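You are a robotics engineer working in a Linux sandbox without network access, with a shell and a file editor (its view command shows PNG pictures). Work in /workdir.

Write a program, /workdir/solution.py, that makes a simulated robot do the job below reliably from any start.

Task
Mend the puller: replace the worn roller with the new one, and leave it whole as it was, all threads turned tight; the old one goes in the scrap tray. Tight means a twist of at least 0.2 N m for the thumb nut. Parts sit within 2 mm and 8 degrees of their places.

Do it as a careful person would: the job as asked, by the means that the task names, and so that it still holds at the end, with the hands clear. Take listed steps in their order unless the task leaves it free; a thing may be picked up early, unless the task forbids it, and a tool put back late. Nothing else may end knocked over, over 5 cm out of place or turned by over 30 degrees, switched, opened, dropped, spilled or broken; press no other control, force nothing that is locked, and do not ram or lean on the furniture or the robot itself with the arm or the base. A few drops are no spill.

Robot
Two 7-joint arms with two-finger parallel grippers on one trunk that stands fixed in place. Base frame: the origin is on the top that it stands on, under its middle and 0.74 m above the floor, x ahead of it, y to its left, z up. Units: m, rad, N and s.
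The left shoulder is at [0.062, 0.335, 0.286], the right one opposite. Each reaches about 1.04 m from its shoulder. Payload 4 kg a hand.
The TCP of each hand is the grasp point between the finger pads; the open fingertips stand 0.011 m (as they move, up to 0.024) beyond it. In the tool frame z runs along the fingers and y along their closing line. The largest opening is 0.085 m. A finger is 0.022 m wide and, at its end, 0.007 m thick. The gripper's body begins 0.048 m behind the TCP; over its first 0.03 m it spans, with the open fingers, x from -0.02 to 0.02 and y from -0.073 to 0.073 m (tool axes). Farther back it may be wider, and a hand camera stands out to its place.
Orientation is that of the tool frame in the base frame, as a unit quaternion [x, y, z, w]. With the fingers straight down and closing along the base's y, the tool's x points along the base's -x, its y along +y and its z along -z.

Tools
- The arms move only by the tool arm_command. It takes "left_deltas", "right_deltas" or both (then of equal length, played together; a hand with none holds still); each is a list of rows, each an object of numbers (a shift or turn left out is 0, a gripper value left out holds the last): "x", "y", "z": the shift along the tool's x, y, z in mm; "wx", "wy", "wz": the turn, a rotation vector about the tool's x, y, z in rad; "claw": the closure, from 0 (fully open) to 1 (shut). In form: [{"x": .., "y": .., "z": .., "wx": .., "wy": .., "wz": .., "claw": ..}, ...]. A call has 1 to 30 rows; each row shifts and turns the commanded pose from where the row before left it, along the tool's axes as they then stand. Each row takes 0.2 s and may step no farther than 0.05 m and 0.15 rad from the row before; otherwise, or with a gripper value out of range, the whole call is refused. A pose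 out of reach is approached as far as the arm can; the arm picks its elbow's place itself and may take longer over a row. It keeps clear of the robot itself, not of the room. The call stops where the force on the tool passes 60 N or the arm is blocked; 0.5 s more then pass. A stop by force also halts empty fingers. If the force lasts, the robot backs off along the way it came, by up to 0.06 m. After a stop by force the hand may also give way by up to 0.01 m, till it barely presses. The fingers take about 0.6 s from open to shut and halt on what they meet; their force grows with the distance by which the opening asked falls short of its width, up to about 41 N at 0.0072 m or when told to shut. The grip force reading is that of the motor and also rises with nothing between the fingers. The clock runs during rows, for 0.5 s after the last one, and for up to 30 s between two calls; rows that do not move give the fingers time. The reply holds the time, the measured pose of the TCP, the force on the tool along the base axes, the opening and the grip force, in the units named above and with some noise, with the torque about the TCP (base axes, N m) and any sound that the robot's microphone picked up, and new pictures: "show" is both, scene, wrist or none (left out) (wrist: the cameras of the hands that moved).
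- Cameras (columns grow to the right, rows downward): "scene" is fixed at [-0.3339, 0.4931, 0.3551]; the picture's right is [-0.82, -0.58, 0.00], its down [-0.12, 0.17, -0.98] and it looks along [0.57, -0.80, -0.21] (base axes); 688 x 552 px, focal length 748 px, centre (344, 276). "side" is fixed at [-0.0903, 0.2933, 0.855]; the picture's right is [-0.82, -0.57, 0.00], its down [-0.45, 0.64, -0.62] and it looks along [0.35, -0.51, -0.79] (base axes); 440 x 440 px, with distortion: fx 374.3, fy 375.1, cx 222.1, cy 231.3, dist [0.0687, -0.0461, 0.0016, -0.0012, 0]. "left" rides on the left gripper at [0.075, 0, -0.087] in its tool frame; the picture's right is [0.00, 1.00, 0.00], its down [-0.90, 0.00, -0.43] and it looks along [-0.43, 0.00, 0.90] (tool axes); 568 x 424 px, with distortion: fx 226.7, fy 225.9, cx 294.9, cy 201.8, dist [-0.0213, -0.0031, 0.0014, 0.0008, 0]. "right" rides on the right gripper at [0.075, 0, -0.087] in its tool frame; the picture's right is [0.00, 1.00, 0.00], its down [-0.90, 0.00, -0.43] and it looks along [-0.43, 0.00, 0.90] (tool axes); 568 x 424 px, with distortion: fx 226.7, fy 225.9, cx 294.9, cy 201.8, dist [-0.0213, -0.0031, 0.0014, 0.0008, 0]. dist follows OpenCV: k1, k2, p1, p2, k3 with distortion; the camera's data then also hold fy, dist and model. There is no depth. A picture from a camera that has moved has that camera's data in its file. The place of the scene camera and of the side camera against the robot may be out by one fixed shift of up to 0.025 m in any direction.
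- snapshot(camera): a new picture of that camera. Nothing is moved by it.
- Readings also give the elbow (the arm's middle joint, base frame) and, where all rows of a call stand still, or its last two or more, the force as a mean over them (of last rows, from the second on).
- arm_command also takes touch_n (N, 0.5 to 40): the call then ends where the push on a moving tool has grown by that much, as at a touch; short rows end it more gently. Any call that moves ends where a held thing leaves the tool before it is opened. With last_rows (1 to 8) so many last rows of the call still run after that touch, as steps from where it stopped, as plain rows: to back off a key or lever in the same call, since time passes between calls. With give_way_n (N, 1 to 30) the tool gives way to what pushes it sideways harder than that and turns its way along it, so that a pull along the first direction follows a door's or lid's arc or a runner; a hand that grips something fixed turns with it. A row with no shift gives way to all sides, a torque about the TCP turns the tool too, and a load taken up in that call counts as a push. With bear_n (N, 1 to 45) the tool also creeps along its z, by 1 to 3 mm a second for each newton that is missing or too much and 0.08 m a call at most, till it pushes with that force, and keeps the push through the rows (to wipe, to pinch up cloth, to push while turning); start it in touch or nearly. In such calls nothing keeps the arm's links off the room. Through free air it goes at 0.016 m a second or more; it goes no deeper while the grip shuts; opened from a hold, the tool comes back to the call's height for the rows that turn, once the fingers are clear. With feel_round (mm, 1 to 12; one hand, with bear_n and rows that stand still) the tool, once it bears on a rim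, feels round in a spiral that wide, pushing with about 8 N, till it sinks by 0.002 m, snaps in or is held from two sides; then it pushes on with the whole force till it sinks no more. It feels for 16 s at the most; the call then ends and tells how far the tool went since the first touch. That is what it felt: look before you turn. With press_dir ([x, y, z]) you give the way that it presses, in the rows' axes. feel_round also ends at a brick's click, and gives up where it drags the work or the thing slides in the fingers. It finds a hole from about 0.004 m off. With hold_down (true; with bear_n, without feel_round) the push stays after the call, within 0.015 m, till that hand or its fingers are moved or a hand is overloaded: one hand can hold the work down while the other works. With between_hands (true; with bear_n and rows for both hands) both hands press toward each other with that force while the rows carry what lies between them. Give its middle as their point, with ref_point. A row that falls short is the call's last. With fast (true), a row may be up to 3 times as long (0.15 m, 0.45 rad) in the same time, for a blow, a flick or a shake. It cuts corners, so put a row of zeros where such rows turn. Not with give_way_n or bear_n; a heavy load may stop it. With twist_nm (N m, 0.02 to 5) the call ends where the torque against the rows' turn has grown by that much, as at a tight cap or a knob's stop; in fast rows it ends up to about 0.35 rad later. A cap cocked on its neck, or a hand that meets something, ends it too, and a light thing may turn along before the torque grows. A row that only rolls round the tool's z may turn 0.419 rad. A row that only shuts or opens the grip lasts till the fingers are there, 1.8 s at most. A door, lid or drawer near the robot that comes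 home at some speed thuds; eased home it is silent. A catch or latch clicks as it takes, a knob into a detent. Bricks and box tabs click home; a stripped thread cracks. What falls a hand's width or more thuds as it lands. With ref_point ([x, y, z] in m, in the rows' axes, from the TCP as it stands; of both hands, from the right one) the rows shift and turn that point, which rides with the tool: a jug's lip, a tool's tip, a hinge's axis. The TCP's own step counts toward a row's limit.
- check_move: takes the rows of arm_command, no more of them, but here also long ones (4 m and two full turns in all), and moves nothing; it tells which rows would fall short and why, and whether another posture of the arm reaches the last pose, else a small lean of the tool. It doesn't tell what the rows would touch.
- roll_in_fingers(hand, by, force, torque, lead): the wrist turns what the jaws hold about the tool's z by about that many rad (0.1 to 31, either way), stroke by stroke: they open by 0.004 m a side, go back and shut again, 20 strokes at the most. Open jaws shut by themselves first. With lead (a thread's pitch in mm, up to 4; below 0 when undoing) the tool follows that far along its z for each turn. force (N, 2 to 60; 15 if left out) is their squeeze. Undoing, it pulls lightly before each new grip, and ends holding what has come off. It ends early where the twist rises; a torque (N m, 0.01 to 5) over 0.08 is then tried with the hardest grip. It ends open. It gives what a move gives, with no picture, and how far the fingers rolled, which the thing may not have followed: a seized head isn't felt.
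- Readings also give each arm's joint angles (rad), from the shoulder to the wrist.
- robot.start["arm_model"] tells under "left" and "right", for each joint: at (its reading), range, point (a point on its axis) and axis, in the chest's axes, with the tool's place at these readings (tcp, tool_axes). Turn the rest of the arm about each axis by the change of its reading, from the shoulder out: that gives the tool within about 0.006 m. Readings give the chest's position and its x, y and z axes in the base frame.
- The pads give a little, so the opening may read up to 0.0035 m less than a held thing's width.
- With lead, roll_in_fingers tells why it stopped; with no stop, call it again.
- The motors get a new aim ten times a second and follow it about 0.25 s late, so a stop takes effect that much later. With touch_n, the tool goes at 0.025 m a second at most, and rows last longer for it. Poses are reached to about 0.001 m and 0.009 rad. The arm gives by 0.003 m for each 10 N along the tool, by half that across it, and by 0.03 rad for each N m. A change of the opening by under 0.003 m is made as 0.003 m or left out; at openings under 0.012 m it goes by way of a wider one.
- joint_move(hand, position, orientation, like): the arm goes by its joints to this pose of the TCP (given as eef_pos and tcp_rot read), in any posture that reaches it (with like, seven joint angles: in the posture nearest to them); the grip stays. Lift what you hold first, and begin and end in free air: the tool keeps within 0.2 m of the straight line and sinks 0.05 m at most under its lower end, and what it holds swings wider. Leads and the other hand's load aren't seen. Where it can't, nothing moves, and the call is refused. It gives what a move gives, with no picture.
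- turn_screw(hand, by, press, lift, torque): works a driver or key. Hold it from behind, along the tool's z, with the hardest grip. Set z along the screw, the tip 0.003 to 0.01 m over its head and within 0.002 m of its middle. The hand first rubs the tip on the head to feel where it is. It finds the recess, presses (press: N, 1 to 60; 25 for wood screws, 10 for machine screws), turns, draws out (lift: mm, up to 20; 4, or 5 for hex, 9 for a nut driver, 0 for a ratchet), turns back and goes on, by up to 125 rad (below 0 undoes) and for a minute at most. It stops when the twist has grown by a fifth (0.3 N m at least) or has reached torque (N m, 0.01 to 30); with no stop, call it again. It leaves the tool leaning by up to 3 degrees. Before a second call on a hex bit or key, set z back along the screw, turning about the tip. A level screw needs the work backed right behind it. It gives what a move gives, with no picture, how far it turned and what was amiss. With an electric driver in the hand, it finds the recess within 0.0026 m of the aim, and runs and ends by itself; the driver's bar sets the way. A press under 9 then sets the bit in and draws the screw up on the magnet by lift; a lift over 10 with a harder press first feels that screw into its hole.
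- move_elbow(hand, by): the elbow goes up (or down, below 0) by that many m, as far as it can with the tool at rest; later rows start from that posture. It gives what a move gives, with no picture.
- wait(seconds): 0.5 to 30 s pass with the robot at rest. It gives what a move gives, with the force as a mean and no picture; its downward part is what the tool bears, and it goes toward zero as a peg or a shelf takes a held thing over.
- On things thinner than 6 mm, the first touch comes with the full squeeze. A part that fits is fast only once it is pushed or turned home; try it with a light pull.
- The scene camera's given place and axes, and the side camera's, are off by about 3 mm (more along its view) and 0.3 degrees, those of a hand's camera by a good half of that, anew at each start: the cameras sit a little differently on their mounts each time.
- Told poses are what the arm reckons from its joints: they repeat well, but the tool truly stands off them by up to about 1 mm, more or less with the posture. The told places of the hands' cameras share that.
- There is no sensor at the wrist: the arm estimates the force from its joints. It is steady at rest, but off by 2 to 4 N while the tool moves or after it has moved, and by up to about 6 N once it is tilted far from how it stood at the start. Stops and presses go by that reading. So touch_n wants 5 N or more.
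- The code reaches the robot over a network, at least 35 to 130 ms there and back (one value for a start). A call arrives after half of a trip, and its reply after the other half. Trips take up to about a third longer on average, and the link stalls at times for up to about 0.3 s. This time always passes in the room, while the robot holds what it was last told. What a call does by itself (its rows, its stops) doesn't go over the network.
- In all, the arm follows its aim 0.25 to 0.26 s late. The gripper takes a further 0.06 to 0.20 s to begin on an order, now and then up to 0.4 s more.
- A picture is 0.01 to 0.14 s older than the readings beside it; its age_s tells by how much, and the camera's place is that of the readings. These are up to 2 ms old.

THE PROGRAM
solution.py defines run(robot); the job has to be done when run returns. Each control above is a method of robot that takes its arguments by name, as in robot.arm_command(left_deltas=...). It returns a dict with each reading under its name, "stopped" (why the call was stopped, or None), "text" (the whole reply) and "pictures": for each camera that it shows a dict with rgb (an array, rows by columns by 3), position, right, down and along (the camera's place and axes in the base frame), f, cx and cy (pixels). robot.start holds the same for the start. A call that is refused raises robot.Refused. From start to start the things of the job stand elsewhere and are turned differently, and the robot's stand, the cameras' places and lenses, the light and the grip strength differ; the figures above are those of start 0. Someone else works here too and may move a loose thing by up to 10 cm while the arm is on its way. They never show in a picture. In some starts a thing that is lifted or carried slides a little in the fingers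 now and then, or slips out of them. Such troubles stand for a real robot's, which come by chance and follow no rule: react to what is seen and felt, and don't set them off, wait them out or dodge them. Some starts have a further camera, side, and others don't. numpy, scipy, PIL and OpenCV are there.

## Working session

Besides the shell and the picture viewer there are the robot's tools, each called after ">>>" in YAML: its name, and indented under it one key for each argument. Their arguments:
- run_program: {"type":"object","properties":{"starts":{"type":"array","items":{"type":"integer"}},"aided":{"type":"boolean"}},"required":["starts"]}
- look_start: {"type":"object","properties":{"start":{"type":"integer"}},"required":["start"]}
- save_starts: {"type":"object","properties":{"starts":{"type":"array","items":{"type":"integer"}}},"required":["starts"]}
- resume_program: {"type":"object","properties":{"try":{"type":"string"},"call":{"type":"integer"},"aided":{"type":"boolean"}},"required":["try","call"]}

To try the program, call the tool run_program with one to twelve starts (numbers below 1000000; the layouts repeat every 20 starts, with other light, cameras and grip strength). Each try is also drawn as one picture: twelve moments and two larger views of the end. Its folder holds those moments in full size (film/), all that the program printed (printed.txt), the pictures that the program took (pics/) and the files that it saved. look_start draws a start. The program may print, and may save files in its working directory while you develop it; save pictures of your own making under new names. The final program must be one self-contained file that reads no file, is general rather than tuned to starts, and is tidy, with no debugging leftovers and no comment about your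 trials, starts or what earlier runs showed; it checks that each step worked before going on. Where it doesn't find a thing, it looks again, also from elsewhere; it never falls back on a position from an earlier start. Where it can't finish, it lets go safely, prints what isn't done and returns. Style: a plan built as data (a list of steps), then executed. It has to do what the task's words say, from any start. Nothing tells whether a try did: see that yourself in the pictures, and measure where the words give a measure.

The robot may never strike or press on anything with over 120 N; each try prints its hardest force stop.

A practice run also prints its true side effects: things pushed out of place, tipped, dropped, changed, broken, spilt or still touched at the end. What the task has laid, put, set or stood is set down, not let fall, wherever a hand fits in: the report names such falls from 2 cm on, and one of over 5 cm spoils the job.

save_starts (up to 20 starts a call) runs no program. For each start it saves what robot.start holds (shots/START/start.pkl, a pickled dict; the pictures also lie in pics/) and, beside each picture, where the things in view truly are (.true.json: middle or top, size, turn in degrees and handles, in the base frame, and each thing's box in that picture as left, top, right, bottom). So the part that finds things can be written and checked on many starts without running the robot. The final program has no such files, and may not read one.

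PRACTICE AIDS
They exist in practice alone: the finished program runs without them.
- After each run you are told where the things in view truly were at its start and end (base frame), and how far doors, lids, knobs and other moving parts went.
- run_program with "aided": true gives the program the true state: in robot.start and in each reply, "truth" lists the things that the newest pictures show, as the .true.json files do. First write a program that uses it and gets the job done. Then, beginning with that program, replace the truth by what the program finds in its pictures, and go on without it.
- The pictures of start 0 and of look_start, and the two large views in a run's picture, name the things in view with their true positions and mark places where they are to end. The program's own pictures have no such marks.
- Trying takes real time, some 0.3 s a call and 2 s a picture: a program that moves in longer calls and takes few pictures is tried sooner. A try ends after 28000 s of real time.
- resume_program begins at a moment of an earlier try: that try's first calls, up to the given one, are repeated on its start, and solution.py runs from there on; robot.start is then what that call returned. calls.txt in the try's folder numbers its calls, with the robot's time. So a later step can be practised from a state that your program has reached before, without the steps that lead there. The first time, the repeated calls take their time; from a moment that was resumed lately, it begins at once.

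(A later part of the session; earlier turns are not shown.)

```bash
cd /workdir; cat src/b_vision.py
```

```text
# ---------------------------------------------------------------- seeing

CAMERA_PLACE = np.array([0.075, 0.0, -0.0876])
CAMERA_AXES = Rotation.from_rotvec([-0.349, -0.349, 1.543]).as_matrix()


class View:
    """A picture of the hand's camera. mount is how the camera sits off its drawing: a shift and a turn."""

    def __init__(self, picture, tcp, mount):
        self.rgb = np.asarray(picture["rgb"], np.float32)
        self.focal = np.array([picture["f"], picture.get("fy", picture["f"])])
        self.centre = np.array([picture["cx"], picture["cy"]]) - 0.5
        self.dist = picture.get("dist", [0.0] * 5)
        told = Rotation.from_matrix(np.column_stack([picture[key] for key in ("right", "down", "along")]))
        self.tcp, self.tool = tcp, told.as_matrix() @ CAMERA_AXES.T
        self.mounted(mount)

    def mounted(self, mount):
        self.eye = self.tcp + self.tool @ (CAMERA_PLACE + mount[:3])
        self.axes = self.tool @ CAMERA_AXES @ Rotation.from_rotvec(mount[3:]).as_matrix()
        return self

    def project(self, points):
        """Pixels of points in the base frame; those far out of sight go to (-9, -9)."""
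        x, y, z = np.moveaxis((points - self.eye) @ self.axes, -1, 0)
        in_front = np.hypot(x, y) < 1.9 * z
        x, y = x / np.where(in_front, z, 1), y / np.where(in_front, z, 1)
        k1, k2, p1, p2, k3 = self.dist
        r = x * x + y * y
        gain = 1 + r * (k1 + r * (k2 + r * k3))
        bent = np.stack([x * gain + 2 * p1 * x * y + p2 * (r + 2 * x * x),
                         y * gain + 2 * p2 * x * y + p1 * (r + 2 * y * y)], -1)
        return np.where(in_front[..., None], bent * self.focal + self.centre, -9.0)

    def shows(self, pixels):
        return ((pixels > 3) & (pixels < np.array(self.rgb.shape[1::-1]) - 4)).all(-1)

    def sample(self, pixels):
        flat = pixels.reshape(-1, pixels.shape[-2], 2).astype(np.float32)
        colours = cv2.remap(self.rgb, flat, None, cv2.INTER_CUBIC, borderMode=cv2.BORDER_REPLICATE)
        return colours.reshape(*pixels.shape[:-1], 3).clip(0, 255)

    def bare_table(self, points):
        """Which points of the table top show bare: they lie in the largest calm grey area of the picture."""
        tone = np.log(cv2.GaussianBlur(self.rgb, (0, 0), 1.0) + 20)
        slope = np.hypot(cv2.Sobel(tone, -1, 1, 0), cv2.Sobel(tone, -1, 0, 1)).max(-1) / 8
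        grey = (np.ptp(tone, axis=-1) < 0.2) & (tone.mean(-1) > np.log(75))
        areas, _ = ndimage.label(ndimage.binary_erosion(grey & (slope < 0.022), iterations=2, border_value=1))
        largest = 1 + np.bincount(areas.ravel(), minlength=2)[1:].argmax()
        table = ndimage.binary_dilation(areas == largest, iterations=3)
        islands, count = ndimage.label(~table)
        each = np.arange(1, count + 1)
        stain = ((ndimage.maximum(slope, islands, each) < 0.09) & (ndimage.sum(~grey, islands, each) < 3)
                 & (ndimage.sum(~table, islands, each) < 1500))
        table |= np.r_[False, stain][islands]
        pixels = self.project(points)
        shown = self.shows(pixels)
        column, row = np.moveaxis(np.rint(pixels * shown[..., None]).astype(int), -1, 0)
        return shown & table[row, column]


def tinted(colours, tint):
    red, green, blue = np.moveaxis(np.log(colours + 4), -1, 0)
    measures = (red - green, green - blue, colours.mean(-1))
    return np.all([(low <= value) & (value <= high) for value, (low, high) in zip(measures, tint)], axis=0)


def grid(around, count, step, floor):
    """Points on a square round a place, raised by the height of the floor under each."""
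    ticks = np.arange(-count, count + 1) * step
    points = np.stack([*np.meshgrid(ticks, ticks, indexing="ij"), np.zeros((len(ticks),) * 2)], -1) + around
    if floor:
        points[..., 2] += floor(points)
    return points


def patches(view, kind, around, span, allowed, floor, hidden):
    """Places with a patch of a round part's colour and size, however it lies, best first.

    The rows that show the hand are left out, and so are the things whose corners hidden holds.
    """
    step, size = 0.001, np.sqrt(kind.width * (kind.width + kind.height) / 2)
    points = grid(around * [1, 1, 0] + [0, 0, (kind.width + kind.height) / 4], int(span / step), step, floor)
    pixels = view.project(points)
    mask = tinted(cv2.GaussianBlur(view.rgb, (0, 0), 0.7), kind.tint).astype(np.float32)
    for corners in map(view.project, hidden):
        if view.shows(corners).any():
            cv2.fillConvexPoly(mask, cv2.convexHull(corners[(corners != -9).all(1)].astype(np.int32)), 0.0)
    mask[int(view.project(view.tcp + view.tool @ [0.013, 0, 0.025])[1]):] = 0
    tint = cv2.remap(mask, pixels.astype(np.float32), None, cv2.INTER_LINEAR) * view.shows(pixels)
    near, wide = (cv2.GaussianBlur(tint, (0, 0), share * size / step) for share in (0.3, 0.7))
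    score = 2.2 * (near - wide) * allowed(points)
    peaks = (score == ndimage.maximum_filter(score, int(size / step))) & (score > 0.45)
    return points[peaks][np.argsort(-score[peaks])]


def match(view, kind, around, span, allowed, headings, step, floor=None):
    """Search for the top of an upright thing, by its edges and its colour. Gives a score and a Place."""
    reach = int(kind.radius / step) + 2
    points = grid(around, int(span / step) + reach, step, floor)
    pixels = view.project(points)
    shown = view.shows(pixels)
    colours = cv2.GaussianBlur(view.sample(pixels), (0, 0), max(0.8, 0.0009 / step))
    tone = np.log(colours + 20)
    slope = (cv2.Sobel(tone, -1, 0, 1) + 1j * cv2.Sobel(tone, -1, 1, 0)) / 8
    energy = (abs(slope) ** 2).mean(-1).astype(np.float32) + 1e-9
    sharp = np.clip(2 * (1 - 0.8 * cv2.GaussianBlur(energy, (0, 0), 3) / energy), 0, 1)
    # Squaring a slope doubles its angle, so that dark-to-light and light-to-dark count alike.
    lines = (slope ** 2).mean(-1) / (energy + 0.015 ** 2) * sharp * shown
    layers = [layer.astype(np.float32) for layer in (lines.real, lines.imag, tinted(colours, kind.tint) & shown)]
    valid = np.zeros(shown.shape, bool)
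    valid[reach:-reach, reach:-reach] = allowed(points[reach:-reach, reach:-reach])
    best = (0.0, None)
    for heading in headings:
        edges = placed(kind.edges, 0, turned(heading)).reshape(-1, 2, 3)
        face = placed(kind.face, 0, turned(heading)).reshape(-1, 2, 3)
        normals = (edges[:, 1, 0] + 1j * edges[:, 1, 1]) ** 2
        responses = []
        for layer, spots, weights in zip(layers, (edges, edges, face), (normals.real, normals.imag, 1.0)):
            kernel = np.zeros((2 * reach + 1,) * 2, np.float32)
            np.add.at(kernel, tuple(np.rint(spots[:, 0, :2] / step).astype(int).T + reach), weights / len(spots))
            responses.append(cv2.filter2D(layer, -1, kernel))
        score = (responses[0] + responses[1]) * np.clip(responses[2] / 0.7, 0, 1) ** 2 * valid
        peak = np.unravel_index(score.argmax(), score.shape)
        if score[peak] > best[0]:
            best = (float(score[peak]), Place(points[peak], heading))
    return best


def nearest_edges(view, edges, reach, blur):
    """For each piece of edge, the colour step nearest to it in the picture: pixels, normals and a weight."""
    pixels = view.project(edges[..., 0, :])
    normals = np.gradient(pixels, axis=1)[..., ::-1] * [1, -1]
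    normals /= np.linalg.norm(normals, axis=-1, keepdims=True) + 1e-9
    shifts = np.arange(-reach - 3, reach + 3.01, 0.25)
    profile = view.sample(pixels[:, :, None] + normals[:, :, None] * shifts[:, None]).mean(1)
    profile = ndimage.gaussian_filter1d(profile, blur / 0.25, axis=1, mode="nearest")[:, 8:-8]
    steps = np.linalg.norm(profile[:, 4:] - profile[:, :-4], axis=-1) / (profile[:, 2:-2].mean(-1) + 30)
    shifts = shifts[11:-11]
    before, here, after = steps[:, :-2], steps[:, 1:-1], steps[:, 2:]
    peaks = (here >= before) & (here > after)
    best = np.arange(len(edges)), np.argmax(peaks * np.sqrt(here) * np.exp(-0.5 * (shifts / reach) ** 2), 1)
    fine = (before - after)[best] / (2 * (before - 2 * here + after)[best] - 1e-9)
    shift = shifts[best[1]] + 0.25 * np.clip(fine, -1, 1)
    weights = peaks[best] * view.shows(pixels).all(1) * np.minimum(1, here[best] / 0.15)
    return pixels + normals * shift[:, None, None], normals, weights


def fit(scene, guess, doubt, reaches=(3, 2, 1.5, 1.5), blur=0.3):
    """Adjust the numbers in guess, each within about its doubt, till the model's edges lie on the pictures' edges.

    scene(numbers) gives pairs of a view and the edges in it. Gives the numbers and the share of edges met.
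    """
    guess, doubt, change = np.array(guess, float), np.array(doubt), np.zeros(len(guess))
    for reach in reaches:
        found = [nearest_edges(view, edges, reach, blur) for view, edges in scene(guess + change * doubt)]
        strength = np.concatenate([weights for _, _, weights in found])

        def misses(trial):
            pairs = zip(scene(guess + trial * doubt), found)
            return np.concatenate([((view.project(edges[..., 0, :]) - aims) * normals).sum(-1).mean(1)
                                   for (view, edges), (aims, normals, _) in pairs])

        for _ in range(4):
            miss = misses(change)
            slopes = np.column_stack([misses(change + 1e-3 * unit) - miss for unit in np.eye(len(guess))]) / 1e-3
            weighted = slopes.T * (4 * strength / (1 + (miss / (0.3 * reach)) ** 2))
            change -= np.linalg.solve(weighted @ slopes + np.eye(len(guess)), weighted @ miss + change)
    return guess + change * doubt, float(np.mean(strength * (abs(misses(change)) < 0.8)))


def posture(views, kind, foot):
    """How a round part stands or lies on the point foot, by its edges in some views: the share met and a Place."""
    def trial(place):
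        for reaches in ((7, 5, 3), (2, 1.5)):
            shapes = [kind.edges_from((view.eye - kind.origin(place)) @ place.axes) for view in views]

            def at(numbers):
                return Place(np.array([*numbers[:2], place.top[2]]), numbers[2], place.tilt)

            def scene(numbers):
                there = at(numbers)
                return [(view, placed(edges, kind.origin(there), there.axes)) for view, edges in zip(views, shapes)]

            doubt = [0.003, 0.003, 0.3 if place.tilt == LYING else 1e-6]
            numbers, share = fit(scene, [*place.top[:2], place.heading], doubt, reaches, kind.blur)
            place = at(numbers)
        return (share - 0.35) * sum(map(len, shapes)), share, place

    ways = [(0.0, 0.0)] + [(heading, LYING) for heading in np.arange(0, 6.2 if kind.hub else 3.1, np.pi / 6)]
    ways += [(0.0, UPSIDE_DOWN)] if kind.hub else []
    starts = [foot] + [foot + 0.007 * turned(angle)[:, 0] for angle in np.arange(6) * np.pi / 3]
    results = [trial(Place(start + [0, 0, kind.tall(tilt)], heading, tilt))
               for start, (heading, tilt) in product(starts, ways)]
    return max(results, key=lambda result: result[0])[1:]
```

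```bash
cd /workdir; cat src/c_arm.py
```

```text
# ---------------------------------------------------------------- moving
# A pose is [x, y, z, yaw, lean]: the fingers point down, turned by yaw and leant about their closing line.

FULL_OPENING, FINGER_WIDTH = 0.0853, 0.022
WRIST_OFFSET, UPPER_ARM, FOREARM = 0.309, 0.4208, 0.3143
UP = np.array([0, 0, 1.0, 0, 0])
MAST = [(0, 0, 0, 0, 0, 0.055, 0.1), (-0.035, 0, 0, 0.09, 0.03, 0, 0.135), (-0.12, 0, 0, 0.1, 0, 0.025, 0.7)]


def tool_axes(poses):
    angles = np.asarray(poses)[..., 3:] + [0, np.pi]
    return Rotation.from_euler("ZY", angles.reshape(-1, 2)).as_matrix().reshape(*angles.shape[:-1], 3, 3)


def fingertip(opening):
    """How far the fingertips stand beyond the TCP; they swing forward as they close."""
    return 0.93 * np.sqrt(0.05714 ** 2 - (opening / 2 - 0.0049) ** 2) - 0.029


def hand_balls(opening):
    """The hand as balls in the tool's frame: x, y, z and radius."""
    half, tip = opening / 2, fingertip(opening)
    balls = [(x, half + 0.0035, tip - back, 0.005) for x in (-0.007, 0, 0.007) for back in (0.005, 0.015, 0.026)]
    balls += [(0, half + 0.008, tip - 0.044, 0.015), (0, half / 2 + 0.030, -0.052, 0.019), (0, 0.05, -0.072, 0.021)]
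    balls += [(x, -y, z, radius) for x, y, z, radius in balls]
    balls += [(0, 0, -0.075, 0.025), (0, 0, -0.11, 0.042)] + [(0, 0, z, 0.048) for z in (-0.16, -0.21, -0.26, -0.31)]
    return np.array(balls + [(0.082, 0, -0.1, 0.028), (0.05, 0, -0.12, 0.02)])


class Arm:
    """One arm. It keeps track of the commanded pose, which rows are relative to and which is not told."""

    def __init__(self, robot, hand):
        self.robot, self.hand = robot, hand
        joints = np.array(robot.start["arm_model"][hand]["point"]) + robot.start["chest position"]
        self.shoulder = np.array([*joints[0, :2], joints[1, 2]])
        self.read(robot.start)
        self.restart()

    def read(self, reply):
        self.reply = reply
        self.tcp = np.array(reply[f"{self.hand}_eef_pos"])
        self.axes = Rotation.from_quat(reply[f"{self.hand}_tcp_rot"]).as_matrix()
        self.opening = reply[f"{self.hand}_opening"]
        self.twist = reply[f"{self.hand}_moment"][2]

    def restart(self):
        """Take the measured pose for the commanded one, as the robot does after a stop."""
        self.aim, self.aim_axes = self.tcp.copy(), self.axes.copy()
        yaw = np.arctan2(-self.axes[0, 1], self.axes[1, 1])
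        self.pose = np.array([*self.tcp, yaw, np.arctan2(self.axes[2, 0], -self.axes[2, 2])])
        _, last_joint = self.wrist(self.pose)
        self.pose[3] += wrapped(last_joint) - last_joint

    def call(self, control, **arguments):
        try:
            return getattr(self.robot, control)(**arguments)
        except self.robot.Refused as refusal:
            raise Trouble(f"{control} was refused: {refusal}") from refusal

    def send(self, rows, **options):
        """Play rows, in as many calls as they need. Tells whether they were stopped."""
        for first in range(0, len(rows), 30):
            self.read(self.call("arm_command", **{f"{self.hand}_deltas": rows[first:first + 30]}, **options))
            if self.reply["stopped"]:
                self.restart()
                return True
        return False

    def rows(self, way, step=0.04, turn=0.14):
        """Rows through the poses of way, and where they leave the commanded pose. Shifts count in 0.1 mm."""
        rows, start, position, axes = [], self.pose, self.aim, self.aim_axes
        for end in way:
            count = int(max(np.linalg.norm((end - start)[:3]) / step, np.linalg.norm((end - start)[3:]) / turn)) + 1
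            for pose in np.linspace(start, end, count + 1)[1:]:
                shift = np.round(1000 * (pose[:3] - position) @ axes, 1)
                rotation = np.round(Rotation.from_matrix(axes.T @ tool_axes(pose)).as_rotvec(), 3)
                rows.append(dict(zip(("x", "y", "z", "wx", "wy", "wz"), map(float, (*shift, *rotation)))))
                position, axes = position + axes @ shift / 1000, axes @ Rotation.from_rotvec(rotation).as_matrix()
            start = end
        return rows, position, axes

    def push(self, pose, step=0.04, **options):
        """Go straight to a pose where something may be in the way. Tells whether the move was stopped."""
        start, (rows, position, axes) = self.pose, self.rows([pose], step)
        stopped = self.send(rows, **options)
        if not stopped:
            self.pose, self.aim, self.aim_axes = pose.copy(), position, axes
        elif "row's line" in self.reply["stopped"]:
            way = (pose - start)[:3]
            left = (position - self.tcp) @ way / (way @ way) * way
            self.pose, self.aim, self.aim_axes = pose - [*left, 0, 0], position - left, axes
        return stopped

    def move(self, pose, step=0.04, **options):
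        """Go straight to a pose through free air, and check that the tool is there."""
        if self.push(pose, step, **options):
            raise Trouble(self.reply["stopped"])
        turn = Rotation.from_matrix(self.axes @ self.aim_axes.T).as_rotvec()
        if np.linalg.norm(self.tcp - self.aim) > 0.004 or np.linalg.norm(turn) > 0.04:
            self.restart()
            raise Trouble("the arm fell short")
        self.aim = self.aim + 0.25 * (self.tcp - self.aim)
        self.aim_axes = Rotation.from_rotvec(0.25 * turn).as_matrix() @ self.aim_axes

    def roll(self, angle, opening=None, before=0.0, after=0.0, rate=0.4, **options):
        """Set the fingers, turn about the vertical, and rise before and after that. Tells whether it was stopped."""
        count = int(abs(angle) / rate) + 1
        turn, before, after = round(-angle / count, 3), round(before, 4), round(after, 4)
        rows = [] if opening is None else [{"claw": 1 - opening / FULL_OPENING}]
        rows += [{"z": -1000 * before}] * bool(before) + [{"wz": turn}] * count + [{"z": -1000 * after}] * bool(after)
        if self.send(rows, **options):
            return True
        self.pose = self.pose + [0, 0, before + after, -turn * count, 0]
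        self.aim = self.aim - self.aim_axes[:, 2] * (before + after)
        self.aim_axes = self.aim_axes @ turned(turn * count)
        return False

    def feel_round(self):
        """Bear down on what is held and feel round till it sinks."""
        if not self.send([{"x": 0.0}] * 3, bear_n=12, feel_round=2):
            self.pose[:3], self.aim = self.tcp, self.tcp.copy()

    def fingers(self, opening):
        self.send([{"claw": float(np.clip(1 - opening / FULL_OPENING, 0, 1))}])

    def view(self, mount):
        self.send([{"x": 0.0}], show="wrist")
        return View(self.reply["pictures"][self.hand], self.tcp, mount)

    def wrist(self, poses):
        """From the shoulder to the wrist, and the last joint's angle with the elbow on top."""
        arm = poses[..., :3] - WRIST_OFFSET * tool_axes(poses)[..., 2] - self.shoulder
        return arm, poses[..., 3] + np.pi - np.arctan2(arm[..., 1], arm[..., 0])

    def reaches(self, poses):
        arm, last_joint = self.wrist(poses)
        length = np.linalg.norm(arm, axis=-1)
        return (length > 0.255) & (length < 0.715) & (abs(last_joint) < 2.45) & (np.hypot(*arm[..., :2].T).T > 0.15)

    def can_follow(self, way):
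        rows, _, _ = self.rows(way, step=0.12, turn=0.5)
        return "short" not in self.call("check_move", **{f"{self.hand}_deltas": rows[:30]})["text"]

    def unfold(self, pose):
        """Go to an upright pose by the joints, into the posture with the elbow on top."""
        (x, y, z), last_joint = self.wrist(pose)
        elbow = np.arccos((x * x + y * y + z * z - UPPER_ARM ** 2 - FOREARM ** 2) / (2 * UPPER_ARM * FOREARM))
        lift = np.arctan2(np.hypot(x, y), z) - np.arctan2(FOREARM * np.sin(elbow), UPPER_ARM + FOREARM * np.cos(elbow))
        side = -np.sign(self.shoulder[1])
        like = [side * np.arctan2(y, x), lift, 0, elbow, 0, np.pi - lift - elbow, side * wrapped(last_joint)]
        self.read(self.call("joint_move", hand=self.hand, position=pose[:3].tolist(), like=np.array(like).tolist(),
                            orientation=Rotation.from_matrix(tool_axes(pose)).as_quat().tolist()))
        self.restart()
        if np.linalg.norm(self.tcp - pose[:3]) > 0.01:
            raise Trouble(f"the {self.hand} arm did not get to its place")


class Bench:
    """What is known of the table: where it is bare, where the things are, and how much room they leave."""

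    CELL, CORNER = 0.003, np.array([-0.1, -0.55])

    def __init__(self, working_shoulder, idle_shoulder):
        ticks = [self.CORNER[axis] + self.CELL * np.arange(count) for axis, count in enumerate((267, 350))]
        self.points = np.stack([*np.meshgrid(*ticks, indexing="ij"), np.zeros((267, 350))], -1)
        self.bare = np.zeros((267, 350), bool)
        self.gap = None     # signed distance to whatever is neither bare table nor a known thing
        self.robot = [(*working_shoulder[:2], 0, 0, 0, 0.052, 0.4), (*idle_shoulder[:2], 0, 0, 0, 0.066, 0.6), *MAST]
        self.puller = None
        self.places = {}

    def at(self, layer, points):
        cells = np.rint((points[..., :2] - self.CORNER) / self.CELL).astype(int).clip(0, np.array(layer.shape) - 1)
        return layer[cells[..., 0], cells[..., 1]]

    def enclosed(self):
        """The bare table together with whatever stands within it."""
        radius = 0.1 / self.CELL
        return ndimage.distance_transform_edt(ndimage.distance_transform_edt(~self.bare) < radius) > radius - 1

    def on_puller(self, x, y, z):
        return self.puller.top + turned(self.puller.heading) @ [x, y, z]

    def blocks(self, without=()):
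        """The robot, the puller and the known things as blocks."""
        blocks = list(self.robot) + pieces_as_blocks(PULLER_BLOCKS, self.puller)
        for name, place in self.places.items():
            if name not in without:
                blocks += [KINDS[name].block(place)] if name in PARTS else pieces_as_blocks(TRAY_BLOCKS, place)
        return np.array(blocks)

    def floor(self, points, without=()):
        """The height of the broad known thing under each point, or of the table."""
        blocks = self.blocks(without)
        blocks = blocks[(blocks[:, 3:5].min(1) > 0.02) & (blocks[:, 6] < STUD_TOP)]
        return ((self.beside(blocks, points) < 0.002) * blocks[:, 6]).max(-1)

    @staticmethod
    def beside(blocks, points):
        """The level distance from each point to each block."""
        x, y, heading, half_x, half_y, corner, _ = blocks.T
        offset = ((points[..., :1] - x) + 1j * (points[..., 1:2] - y)) * np.exp(-1j * heading)
        out_x, out_y = abs(offset.real) - half_x, abs(offset.imag) - half_y
        return np.hypot(out_x.clip(0), out_y.clip(0)) + np.maximum(out_x, out_y).clip(None, 0) - corner

    def map_strangers(self):
        """Whatever is not bare table, nor a known thing or its shadow, is to be kept clear of."""
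        strange = ~self.bare & (self.beside(self.blocks(), self.points).min(-1) > 0.03)
        strange = ndimage.binary_opening(strange, iterations=6)
        self.gap = self.CELL * (ndimage.distance_transform_edt(~strange) - ndimage.distance_transform_edt(strange))

    def room(self, poses, balls, without=()):
        """The least distance between anything on the table and balls that ride on the tool, for each pose."""
        points = poses[:, None, :3] + balls[:, :3] @ tool_axes(poses).swapaxes(1, 2)
        height, blocks = points[..., 2], self.blocks(without)
        beside, above = self.beside(blocks, points), height[..., None] - blocks[:, 6]
        known = np.where((beside > 0) & (above > 0), np.hypot(beside, above), np.maximum(beside, above)).min(-1)
        # Strange things are taken to be 0.28 m high, and from 0.11 m up to lean away from the robot as leaflets do.
        nearer = points - (height[..., None] - 0.11).clip(0) * [0.5, 0, 0]
        strange = np.max([self.at(self.gap, points), self.at(self.gap, nearer), height - 0.28], axis=0)
        table = np.where(balls[:, 3] > 0.01, height, np.inf)
        return (np.minimum(np.minimum(known, strange), table) - balls[:, 3]).min(-1)
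```

```bash
cd /workdir; sed -n 1,400p src/d_job.py
```

```text
# ---------------------------------------------------------------- the job

SURVEY_SPOTS = [(0.30, -0.20), (0.24, -0.02), (0.24, 0.17)]
FURTHER_SPOTS = [(0.42, 0.05), (0.44, -0.16), (0.36, -0.36), (0.14, 0.04), (0.14, -0.10)]
SEARCH_STEPS = [(0, 0, 0.22), (0, -0.17, 0.24), (0, 0.17, 0.24), (-0.1, 0, 0.2), (0.1, 0, 0.2)]
SURVEY_HEIGHT, CLEAR_HEIGHT, HOVER = 0.33, 0.14, 0.055
SLACK = 0.014       # the fingers open this much wider than a part
HOME_YAW = -np.pi / 2
YAWS = HOME_YAW + np.radians(np.arange(-240, 136, 15))
LEANS = np.radians(np.arange(-40, 41, 5))
TURN_UP = np.radians([45, -35])     # going from one of these leans to the other turns a fallen part up
NUDGES = [(0, 0), (0.001, 0), (-0.001, 0), (0, 0.001), (0, -0.001)]
TIGHT = 0.25        # N m; more than is asked, as the wrist's reading is rough


@dataclass
class Hold:
    """How a part sits in the hand: its origin and its axes in the tool's frame, and how to set it down."""
    name: str
    origin: np.ndarray
    axes: np.ndarray
    turn: float             # the hand's yaw less the part's heading
    lean: float
    fallen: bool = False
    early: float = 0.0      # how far above the table it was last stopped

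    @property
    def hull(self):
        return self.origin + KINDS[self.name].hull @ self.axes.T

    def place(self, pose, floor=0.0):
        middle = pose[:3] + tool_axes(pose) @ self.hull.mean(0)
        top = np.array([*middle[:2], floor + KINDS[self.name].height])
        return Place(top, pose[3] - self.turn, LYING if self.fallen else 0.0)

    def poses(self, spots, floor, yaws, leans):
        """The poses that stand the part on floor with its middle over spots."""
        poses = np.stack(np.broadcast_arrays(spots[..., 0], spots[..., 1], floor, yaws, leans), -1).astype(float)
        hull = self.hull @ tool_axes(poses).swapaxes(-1, -2)
        poses[..., :2] -= hull[..., :2].mean(-2)
        poses[..., 2] -= hull[..., 2].min(-1)
        return poses


class Job:
    def __init__(self, robot):
        self.arm, self.idle_arm = Arm(robot, "right"), Arm(robot, "left")
        self.bench = Bench(self.arm.shoulder, self.idle_arm.shoulder)
        self.places = self.bench.places
        self.mount = np.zeros(6)
        self.hold = None
        self.seated, self.parked = set(), set()
        self.reserved = {}
        self.blocked = []

    # ---- the steps of the plan

    def make_room(self):
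        """Raise both hands, put the left one aside and unfold the right arm."""
        for arm, pose in ((self.idle_arm, [0.40, 0.45, 0.42, 0.9, 0]), (self.arm, [0.30, -0.20, 0.38, HOME_YAW, 0])):
            arm.push(arm.pose + UP * (0.42 - arm.pose[2]))
            arm.restart()
            arm.unfold(np.array(pose))

    def survey(self):
        """Look over the table from above: find the puller, the new roller, the tray and the bare places."""
        views, found = [], {}
        wanted = {"gear cover": 0.075, "new roller": NEW_ROLLER.height, "scrap tray": TRAY.height}
        for number, spot in enumerate(SURVEY_SPOTS + FURTHER_SPOTS, 1):
            self.arm.move(np.array([*spot, SURVEY_HEIGHT, HOME_YAW, 0]))
            views.append(self.arm.view(self.mount))
            self.bench.bare |= views[-1].bare_table(self.bench.points)
            if number < len(SURVEY_SPOTS):
                continue
            area = self.bench.enclosed()
            for (name, top), view in product(wanted.items(), views):
                seen = match(view, KINDS[name], np.array([0.27, -0.05, top]), 0.38,
                             lambda points: self.bench.at(area, points), headings_of(KINDS[name], 0.002), 0.002)
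                found[name] = max(found.get(name, seen), seen, key=lambda result: result[0])
            views = []
            if min(score for score, _ in found.values()) > 0.4:
                break
        else:
            raise Trouble("not seen: " + ", ".join(name for name, (score, _) in found.items() if score <= 0.4))
        self.places.update({name: place for name, (_, place) in found.items()})
        cover = self.places["gear cover"]
        self.bench.puller = Place(cover.top * [1, 1, 0], cover.heading)

    def measure_puller(self):
        """Look at the puller with the hand turned three ways, which gives its place and the camera's mount."""
        bench, views, sightings = self.bench, [], []
        for turn, along, height in ((0, 0, 0.19), (0, -0.04, 0.125), (-1, 0, 0.125), (-2, 0.04, 0.125), (0, 0, 0.125)):
            pose = np.array([*bench.on_puller(0, along, height), self.puller_yaw() + turn * np.pi / 2, 0])
            if not views:
                self.arm.move(pose + UP * (SURVEY_HEIGHT - height))
            self.arm.move(pose)
            views.append(self.arm.view(self.mount))
            headings = bench.puller.heading + np.radians(np.arange(-6, 6.1, 1.5))
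            score, place = match(views[-1], COVER, bench.on_puller(0, 0, 0.075), 0.02, anywhere, headings, 0.001)
            sightings += [(*place.top[:2], place.heading)] if score > 0.3 else []
        if len(sightings) < 3:
            raise Trouble("the gear cover does not show from near")
        edges, start = whole_puller_edges(), np.mean(sightings, axis=0)

        def scene(numbers):
            return [(view.mounted(numbers[3:]), placed(edges, [*numbers[:2], 0], turned(numbers[2]))) for view in views]

        fits = [fit(scene, [*start + [0, 0, flip], *np.zeros(6)], [0.01, 0.01, 0.05] + [0.002] * 3 + [0.003] * 3,
                    (7, 5, 3, 2, 1.5, 1.5)) for flip in (0, np.pi)]
        numbers, share = max(fits, key=lambda result: result[1])
        if share < 0.6:
            raise Trouble("the puller does not look as it should")
        bench.puller, self.mount = Place(np.array([*numbers[:2], 0]), numbers[2]), numbers[3:]
        self.seated = set(PARTS) - {"new roller"}
        self.places.update({name: self.seat(name) for name in self.seated})
        bench.map_strangers()

    def reserve_room(self, name):
        """Keep a place on the table free for a large part, before the small ones take up the room."""
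        top = np.array([0, 0, fingertip(KINDS[name].width) - KINDS[name].depth])
        hold = Hold(name, top, tool_axes([0, 0, 0, HOME_YAW, 0]).T, HOME_YAW, 0.0)
        self.reserved[name] = KINDS[name].block(hold.place(self.first_open(self.parking_poses(hold))), 0.004)

    def unscrew(self, name):
        """Turn a thumb nut off its thread, half a turn at a stroke, till a light pull lifts it."""
        if name not in self.seated:
            return
        arm, place = self.arm, self.places[name]
        self.reach_round(name, self.puller_yaw() - 0.75 * np.pi)
        for _ in range(30):
            rise = min(THREAD_PITCH / 2, self.resting_place(name).top[2] - place.top[2])
            arm.roll(np.pi, opening=0, after=rise)
            self.check_grip(name)
            place.top[2] += rise
            if rise < THREAD_PITCH / 2 and self.nut_is_free():
                self.take_hold(name)
                return
            arm.roll(-np.pi, opening=NUT.width + 0.01)
        raise Trouble(f"the {name} does not come off")

    def take_off(self, name):
        """Stand a part on the table."""
        if name not in self.parked:
            self.fetch(name)
            self.set_aside()

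    def scrap(self, name):
        """Set a part down in the middle of the scrap tray. One that lies in there out of reach may stay."""
        if not self.hold:
            self.look_for("scrap tray")
            try:
                self.grasp(name)
            except NoRoom:
                if self.in_tray(name):
                    return
                raise
        self.lift()
        for _ in range(4):
            tray = self.places["scrap tray"]
            yaws, leans = np.array(list(product(YAWS, LEANS))).T
            poses = self.hold.poses(tray.top, TRAY_FLOOR, yaws, leans)
            pose = self.first_open(self.ranked(poses, hand_balls(KINDS[name].width + SLACK)))
            self.travel(pose + UP * 0.09)
            if not self.locate(self.arm.view(self.mount), "scrap tray"):
                self.search("scrap tray")
            if np.linalg.norm(self.places["scrap tray"].top - tray.top) < 0.006:
                break
        else:
            raise Trouble("the scrap tray does not stay put")
        self.travel(pose + UP * 0.03)
        self.set_down(pose, self.hold.place(pose, TRAY_FLOOR))

    def put_on(self, name):
        """Thread a part onto its shaft or studs and lower it onto its seat."""
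        arm, kind, seat = self.arm, KINDS[name], self.resting_place(name)
        if self.hold:
            self.set_aside()
        self.fetch(name)
        entry = SHAFT_TOP if PARTS[name][1] in (WHEEL_SHAFT, ROLLER_SHAFT) else STUD_TOP
        for nudge in NUDGES:
            self.travel(self.over_seat(seat, entry + 0.008))
            self.check_hold()
            shift = np.array([*nudge, 0, 0, 0])
            self.carry(self.over_seat(seat, entry + 0.003) + shift, 0.004)
            arm.push(self.over_seat(seat, entry - 0.005) + shift, 0.002)
            self.check_grip(name)
            if arm.tcp[2] - arm.pose[2] < 0.0025:
                break
            arm.push(self.over_seat(seat, entry + 0.008) + shift, 0.004)
        else:
            raise Trouble(f"the {name} does not go on")
        pose = self.over_seat(seat, seat.top[2] - kind.height)
        if not kind.round:
            pose[:2] = self.middle_of_play()
        for _ in range(4):
            if self.lower(pose) < 0.0025:
                break
            arm.feel_round()
        else:
            raise Trouble(f"the {name} does not go down to its seat")
        self.let_go(name, seat)
        self.seated.add(name)

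    def screw_tight(self, name):
        """Run a thumb nut down its thread, half a turn at a stroke, and tighten it."""
        if name not in self.seated:
            self.put_on(name)
        arm, place, seat = self.arm, self.places[name], self.seat(name)
        self.reach_round(name, self.puller_yaw() + 0.25 * np.pi)
        engaged = place.top[2] < self.resting_place(name).top[2]
        for _ in range(30):
            start, to_go = arm.pose.copy(), place.top[2] - seat.top[2]
            press, fall, nearly = 0 if engaged else 0.002, min(THREAD_PITCH / 2, to_go), to_go < THREAD_PITCH
            resisted = arm.roll(-np.pi, opening=0, before=-press, after=press - fall, twist_nm=0.3 if nearly else 1)
            self.check_grip(name)
            engaged = engaged or not self.nut_is_free()
            place.top[2] -= fall * engaged
            if nearly and (resisted or to_go == fall) and self.tighten(start):
                self.let_go(name, seat)
                return
            arm.roll(start[3] - arm.pose[3], opening=NUT.width + 0.01)
            if resisted or nearly or not engaged:
                arm.move(start - UP * fall * engaged)
        raise Trouble(f"the {name} does not get tight")

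    def check_work(self):
        """See that the worn roller is still in the tray and that the puller looks whole."""
        self.look_for("scrap tray")
        self.look_for("worn roller")
        if not self.in_tray("worn roller"):
            self.scrap("worn roller")
        view, edges = self.look_at(self.bench.puller.top, CLEAR_HEIGHT), whole_puller_edges()
        _, share = fit(lambda shift: [(view, placed(edges, self.bench.puller.top + shift, self.bench.puller.axes))],
                       np.zeros(3), [0.001] * 3)
        if share < 0.55:
            raise Trouble("the puller does not look whole")

    def withdraw(self):
        self.travel(np.array([*SURVEY_SPOTS[1], SURVEY_HEIGHT, HOME_YAW, 0]))

    # ---- when a step fails

    def back_off(self):
        """Get the hand clear of the work."""
        arm = self.arm
        if self.hold and not self.grips(self.hold.name):
            self.lose(self.hold.name)
        if not self.hold:
            arm.fingers(arm.opening + 0.01)
        if arm.pose[2] < CLEAR_HEIGHT:
            arm.push(arm.pose + UP * (CLEAR_HEIGHT - arm.pose[2]), 0.012)

    def lose(self, name):
        """Count a part as fallen somewhere below the hand; a fallen part is searched for before it is taken."""
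        self.hold, self.places[name] = None, Place(self.arm.tcp * [1, 1, 0], tilt=LYING)
        self.seated.discard(name)
        self.parked.discard(name)

    def make_way(self, name, trouble):
        """Get at a part that is out of sight or reach: take off what is over the puller's base, or slide it clear."""
        over = [other for other in PARTS if other in self.seated and "roller" not in other]
        if over and (isinstance(trouble, NotSeen) or self.bench.floor(self.places[name].top, [name]) == BASE_TOP):
            trouble.detour = [("reserve_room", other) for other in over if not KINDS[other].round]
            trouble.detour += [("take_off", other) for other in [*over, name]]
            trouble.detour += [("put_on", other) for other in reversed(over) if "new roller" in self.seated]
        elif isinstance(trouble, NoRoom) and not (name == "worn roller" and self.in_tray(name)):
            self.draw_clear(name)

    def give_up(self):
        """Put down what is in the hand, on the table or else right where it is, and leave the table."""
        for move in (self.set_aside, self.lower_and_open, self.withdraw):
            try:
                if self.hold or (move == self.withdraw and self.bench.gap is not None):
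                    move()
            except Trouble as trouble:
                print(f"While letting go: {trouble}")

    def lower_and_open(self):
        self.arm.push(self.arm.pose - UP * self.foot_height(), 0.004, touch_n=8)
        self.hold = None
        self.back_off()

    # ---- the puller

    def seat(self, name):
        _, along, top = PARTS[name]
        return Place(self.bench.on_puller(0, along, top), self.bench.puller.heading)

    def resting_place(self, name):
        """Where a part comes to rest on the puller: on its seat, or for a nut on the start of the thread."""
        place = self.seat(name)
        place.top[2] += THREAD_LENGTH * (KINDS[name] is NUT)
        return place

    def puller_yaw(self):
        """The yaw at which the fingers close across the puller."""
        return HOME_YAW + wrapped(2 * self.bench.puller.heading) / 2

    def over_seat(self, seat, floor):
        """The pose that has the held part over its seat with its foot at the height of floor."""
        yaw = self.puller_yaw()
        if not KINDS[self.hold.name].round:
            yaw = handy(seat.heading + self.hold.turn)
        return self.hold.poses(seat.top, floor, yaw, 0)

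    def middle_of_play(self):
        """Feel how far a plate shifts each way on the thin ends of the studs, and go to the middle of that."""
        arm, pose = self.arm, self.arm.pose.copy()
        for axis in (0, 1):
            ends = []
            for shift in (0.002, -0.002):
                arm.push(pose + shift * np.eye(5)[axis], 0.002)
                ends.append(arm.tcp[axis])
            pose[axis] = np.mean(ends)
        arm.push(pose, 0.002)
        return pose[:2]

    def nut_is_free(self):
        """Pull lightly at the nut in the fingers: it follows only if it is off its thread."""
        arm, pose, height = self.arm, self.arm.pose.copy(), self.arm.tcp[2]
        arm.push(pose + UP * 0.0035, 0.002)
        followed = arm.tcp[2] - height
        arm.push(pose, 0.002)
        return followed > 0.0022

    def tighten(self, start):
        """Grip the nut anew and turn on slowly till the fingers slip. Tells whether the twist showed it tight."""
        arm = self.arm
        arm.roll(start[3] - arm.pose[3], opening=NUT.width + 0.01)
        arm.move(start)
        twists = []
        for number in range(13):
            arm.roll(-0.08, opening=0 if number == 4 else None, rate=0.05)
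            twists.append(arm.twist)
        arm.roll(-0.5, rate=0.05)
        free, gripped = np.mean(twists[1:4]), np.array(twists[4:-1])
        return (gripped[1:] + gripped[:-1]).max() / 2 - free > TIGHT

    # ---- finding things

    def locate(self, view, name, span=0.012):
        """Measure a thing near where it is thought to be. Tells whether it is there."""
        kind, place = KINDS[name], self.places[name]
        headings = [0.0] if kind.round else place.heading + np.radians(np.arange(-9, 9.1, 1.5))
        score, seen = match(view, kind, place.top, span, anywhere, headings, 0.001)
        if score < 0.35:
            return False

        def scene(numbers):
            return [(view, placed(kind.edges, [*numbers[:2], place.top[2]], turned(numbers[2])))]

        fits = [fit(scene, [*seen.top[:2], seen.heading + flip], [0.003, 0.003, 1e-6 if kind.round else 0.05],
                    blur=kind.blur) for flip in ((0,) if kind.round else (0, np.pi))]
        (x, y, heading), share = max(fits, key=lambda result: result[1])
        if share < 0.3:
            return False
        self.places[name] = Place(np.array([x, y, place.top[2]]), heading)
        return True

    def look_at(self, spot, distance, yaws=YAWS):
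        """A view of a spot from above, with the fingertips beside the line of sight."""
        further, yaws, leans = np.array(list(product((0, 0.035, 0.07), yaws, LEANS))).T
        poses = np.stack(np.broadcast_arrays(*spot, yaws, leans), -1)
        axes = tool_axes(poses)
        poses[:, :3] -= 0.025 * axes[..., 0] + (distance + further[:, None]) * axes[..., 2]
        poses = self.ranked(poses, self.balls() + [0, 0, 0, 0.008], costs=5 * further, rise=0)
        self.travel(self.first_open(poses, rise=0))
        return self.arm.view(self.mount)

    def look_for(self, name):
        if self.places[name].tilt or not self.locate(self.look_at(self.places[name].top, 0.11), name):
            self.search(name)

    def in_tray(self, name):
        return self.bench.beside(np.array([TRAY.block(self.places["scrap tray"])]), self.places[name].top)[0] < -0.01

    def search(self, name):
        """Look for a thing that is not where it was: there, round about, and then all over the table."""
        if name in PARTS and self.fell_onto_seat(name):
            return
        last, examined = self.places[name].top * [1, 1, 0], []
        for x, y, height in [*last + SEARCH_STEPS, *((*spot, SURVEY_HEIGHT) for spot in SURVEY_SPOTS + FURTHER_SPOTS)]:
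            spot = np.array([x, y, 0])
            try:
                for point in self.sightings(self.look_at(spot, height), name, spot, 0.25)[:3]:
                    if all(np.linalg.norm(point.top - other.top) > 0.015 for other in examined):
                        examined.append(point)
                        if self.examine(name, point):
                            return
            except Trouble:
                self.back_off()
        raise NotSeen(f"the {name} is nowhere to be seen")

    def fell_onto_seat(self, name):
        """Feel whether a part that was lost over its seat has fallen onto it."""
        lost, seat = self.places[name], self.resting_place(name)
        if np.linalg.norm((lost.top - seat.top)[:2]) > 0.02:
            return False
        self.places[name] = seat
```

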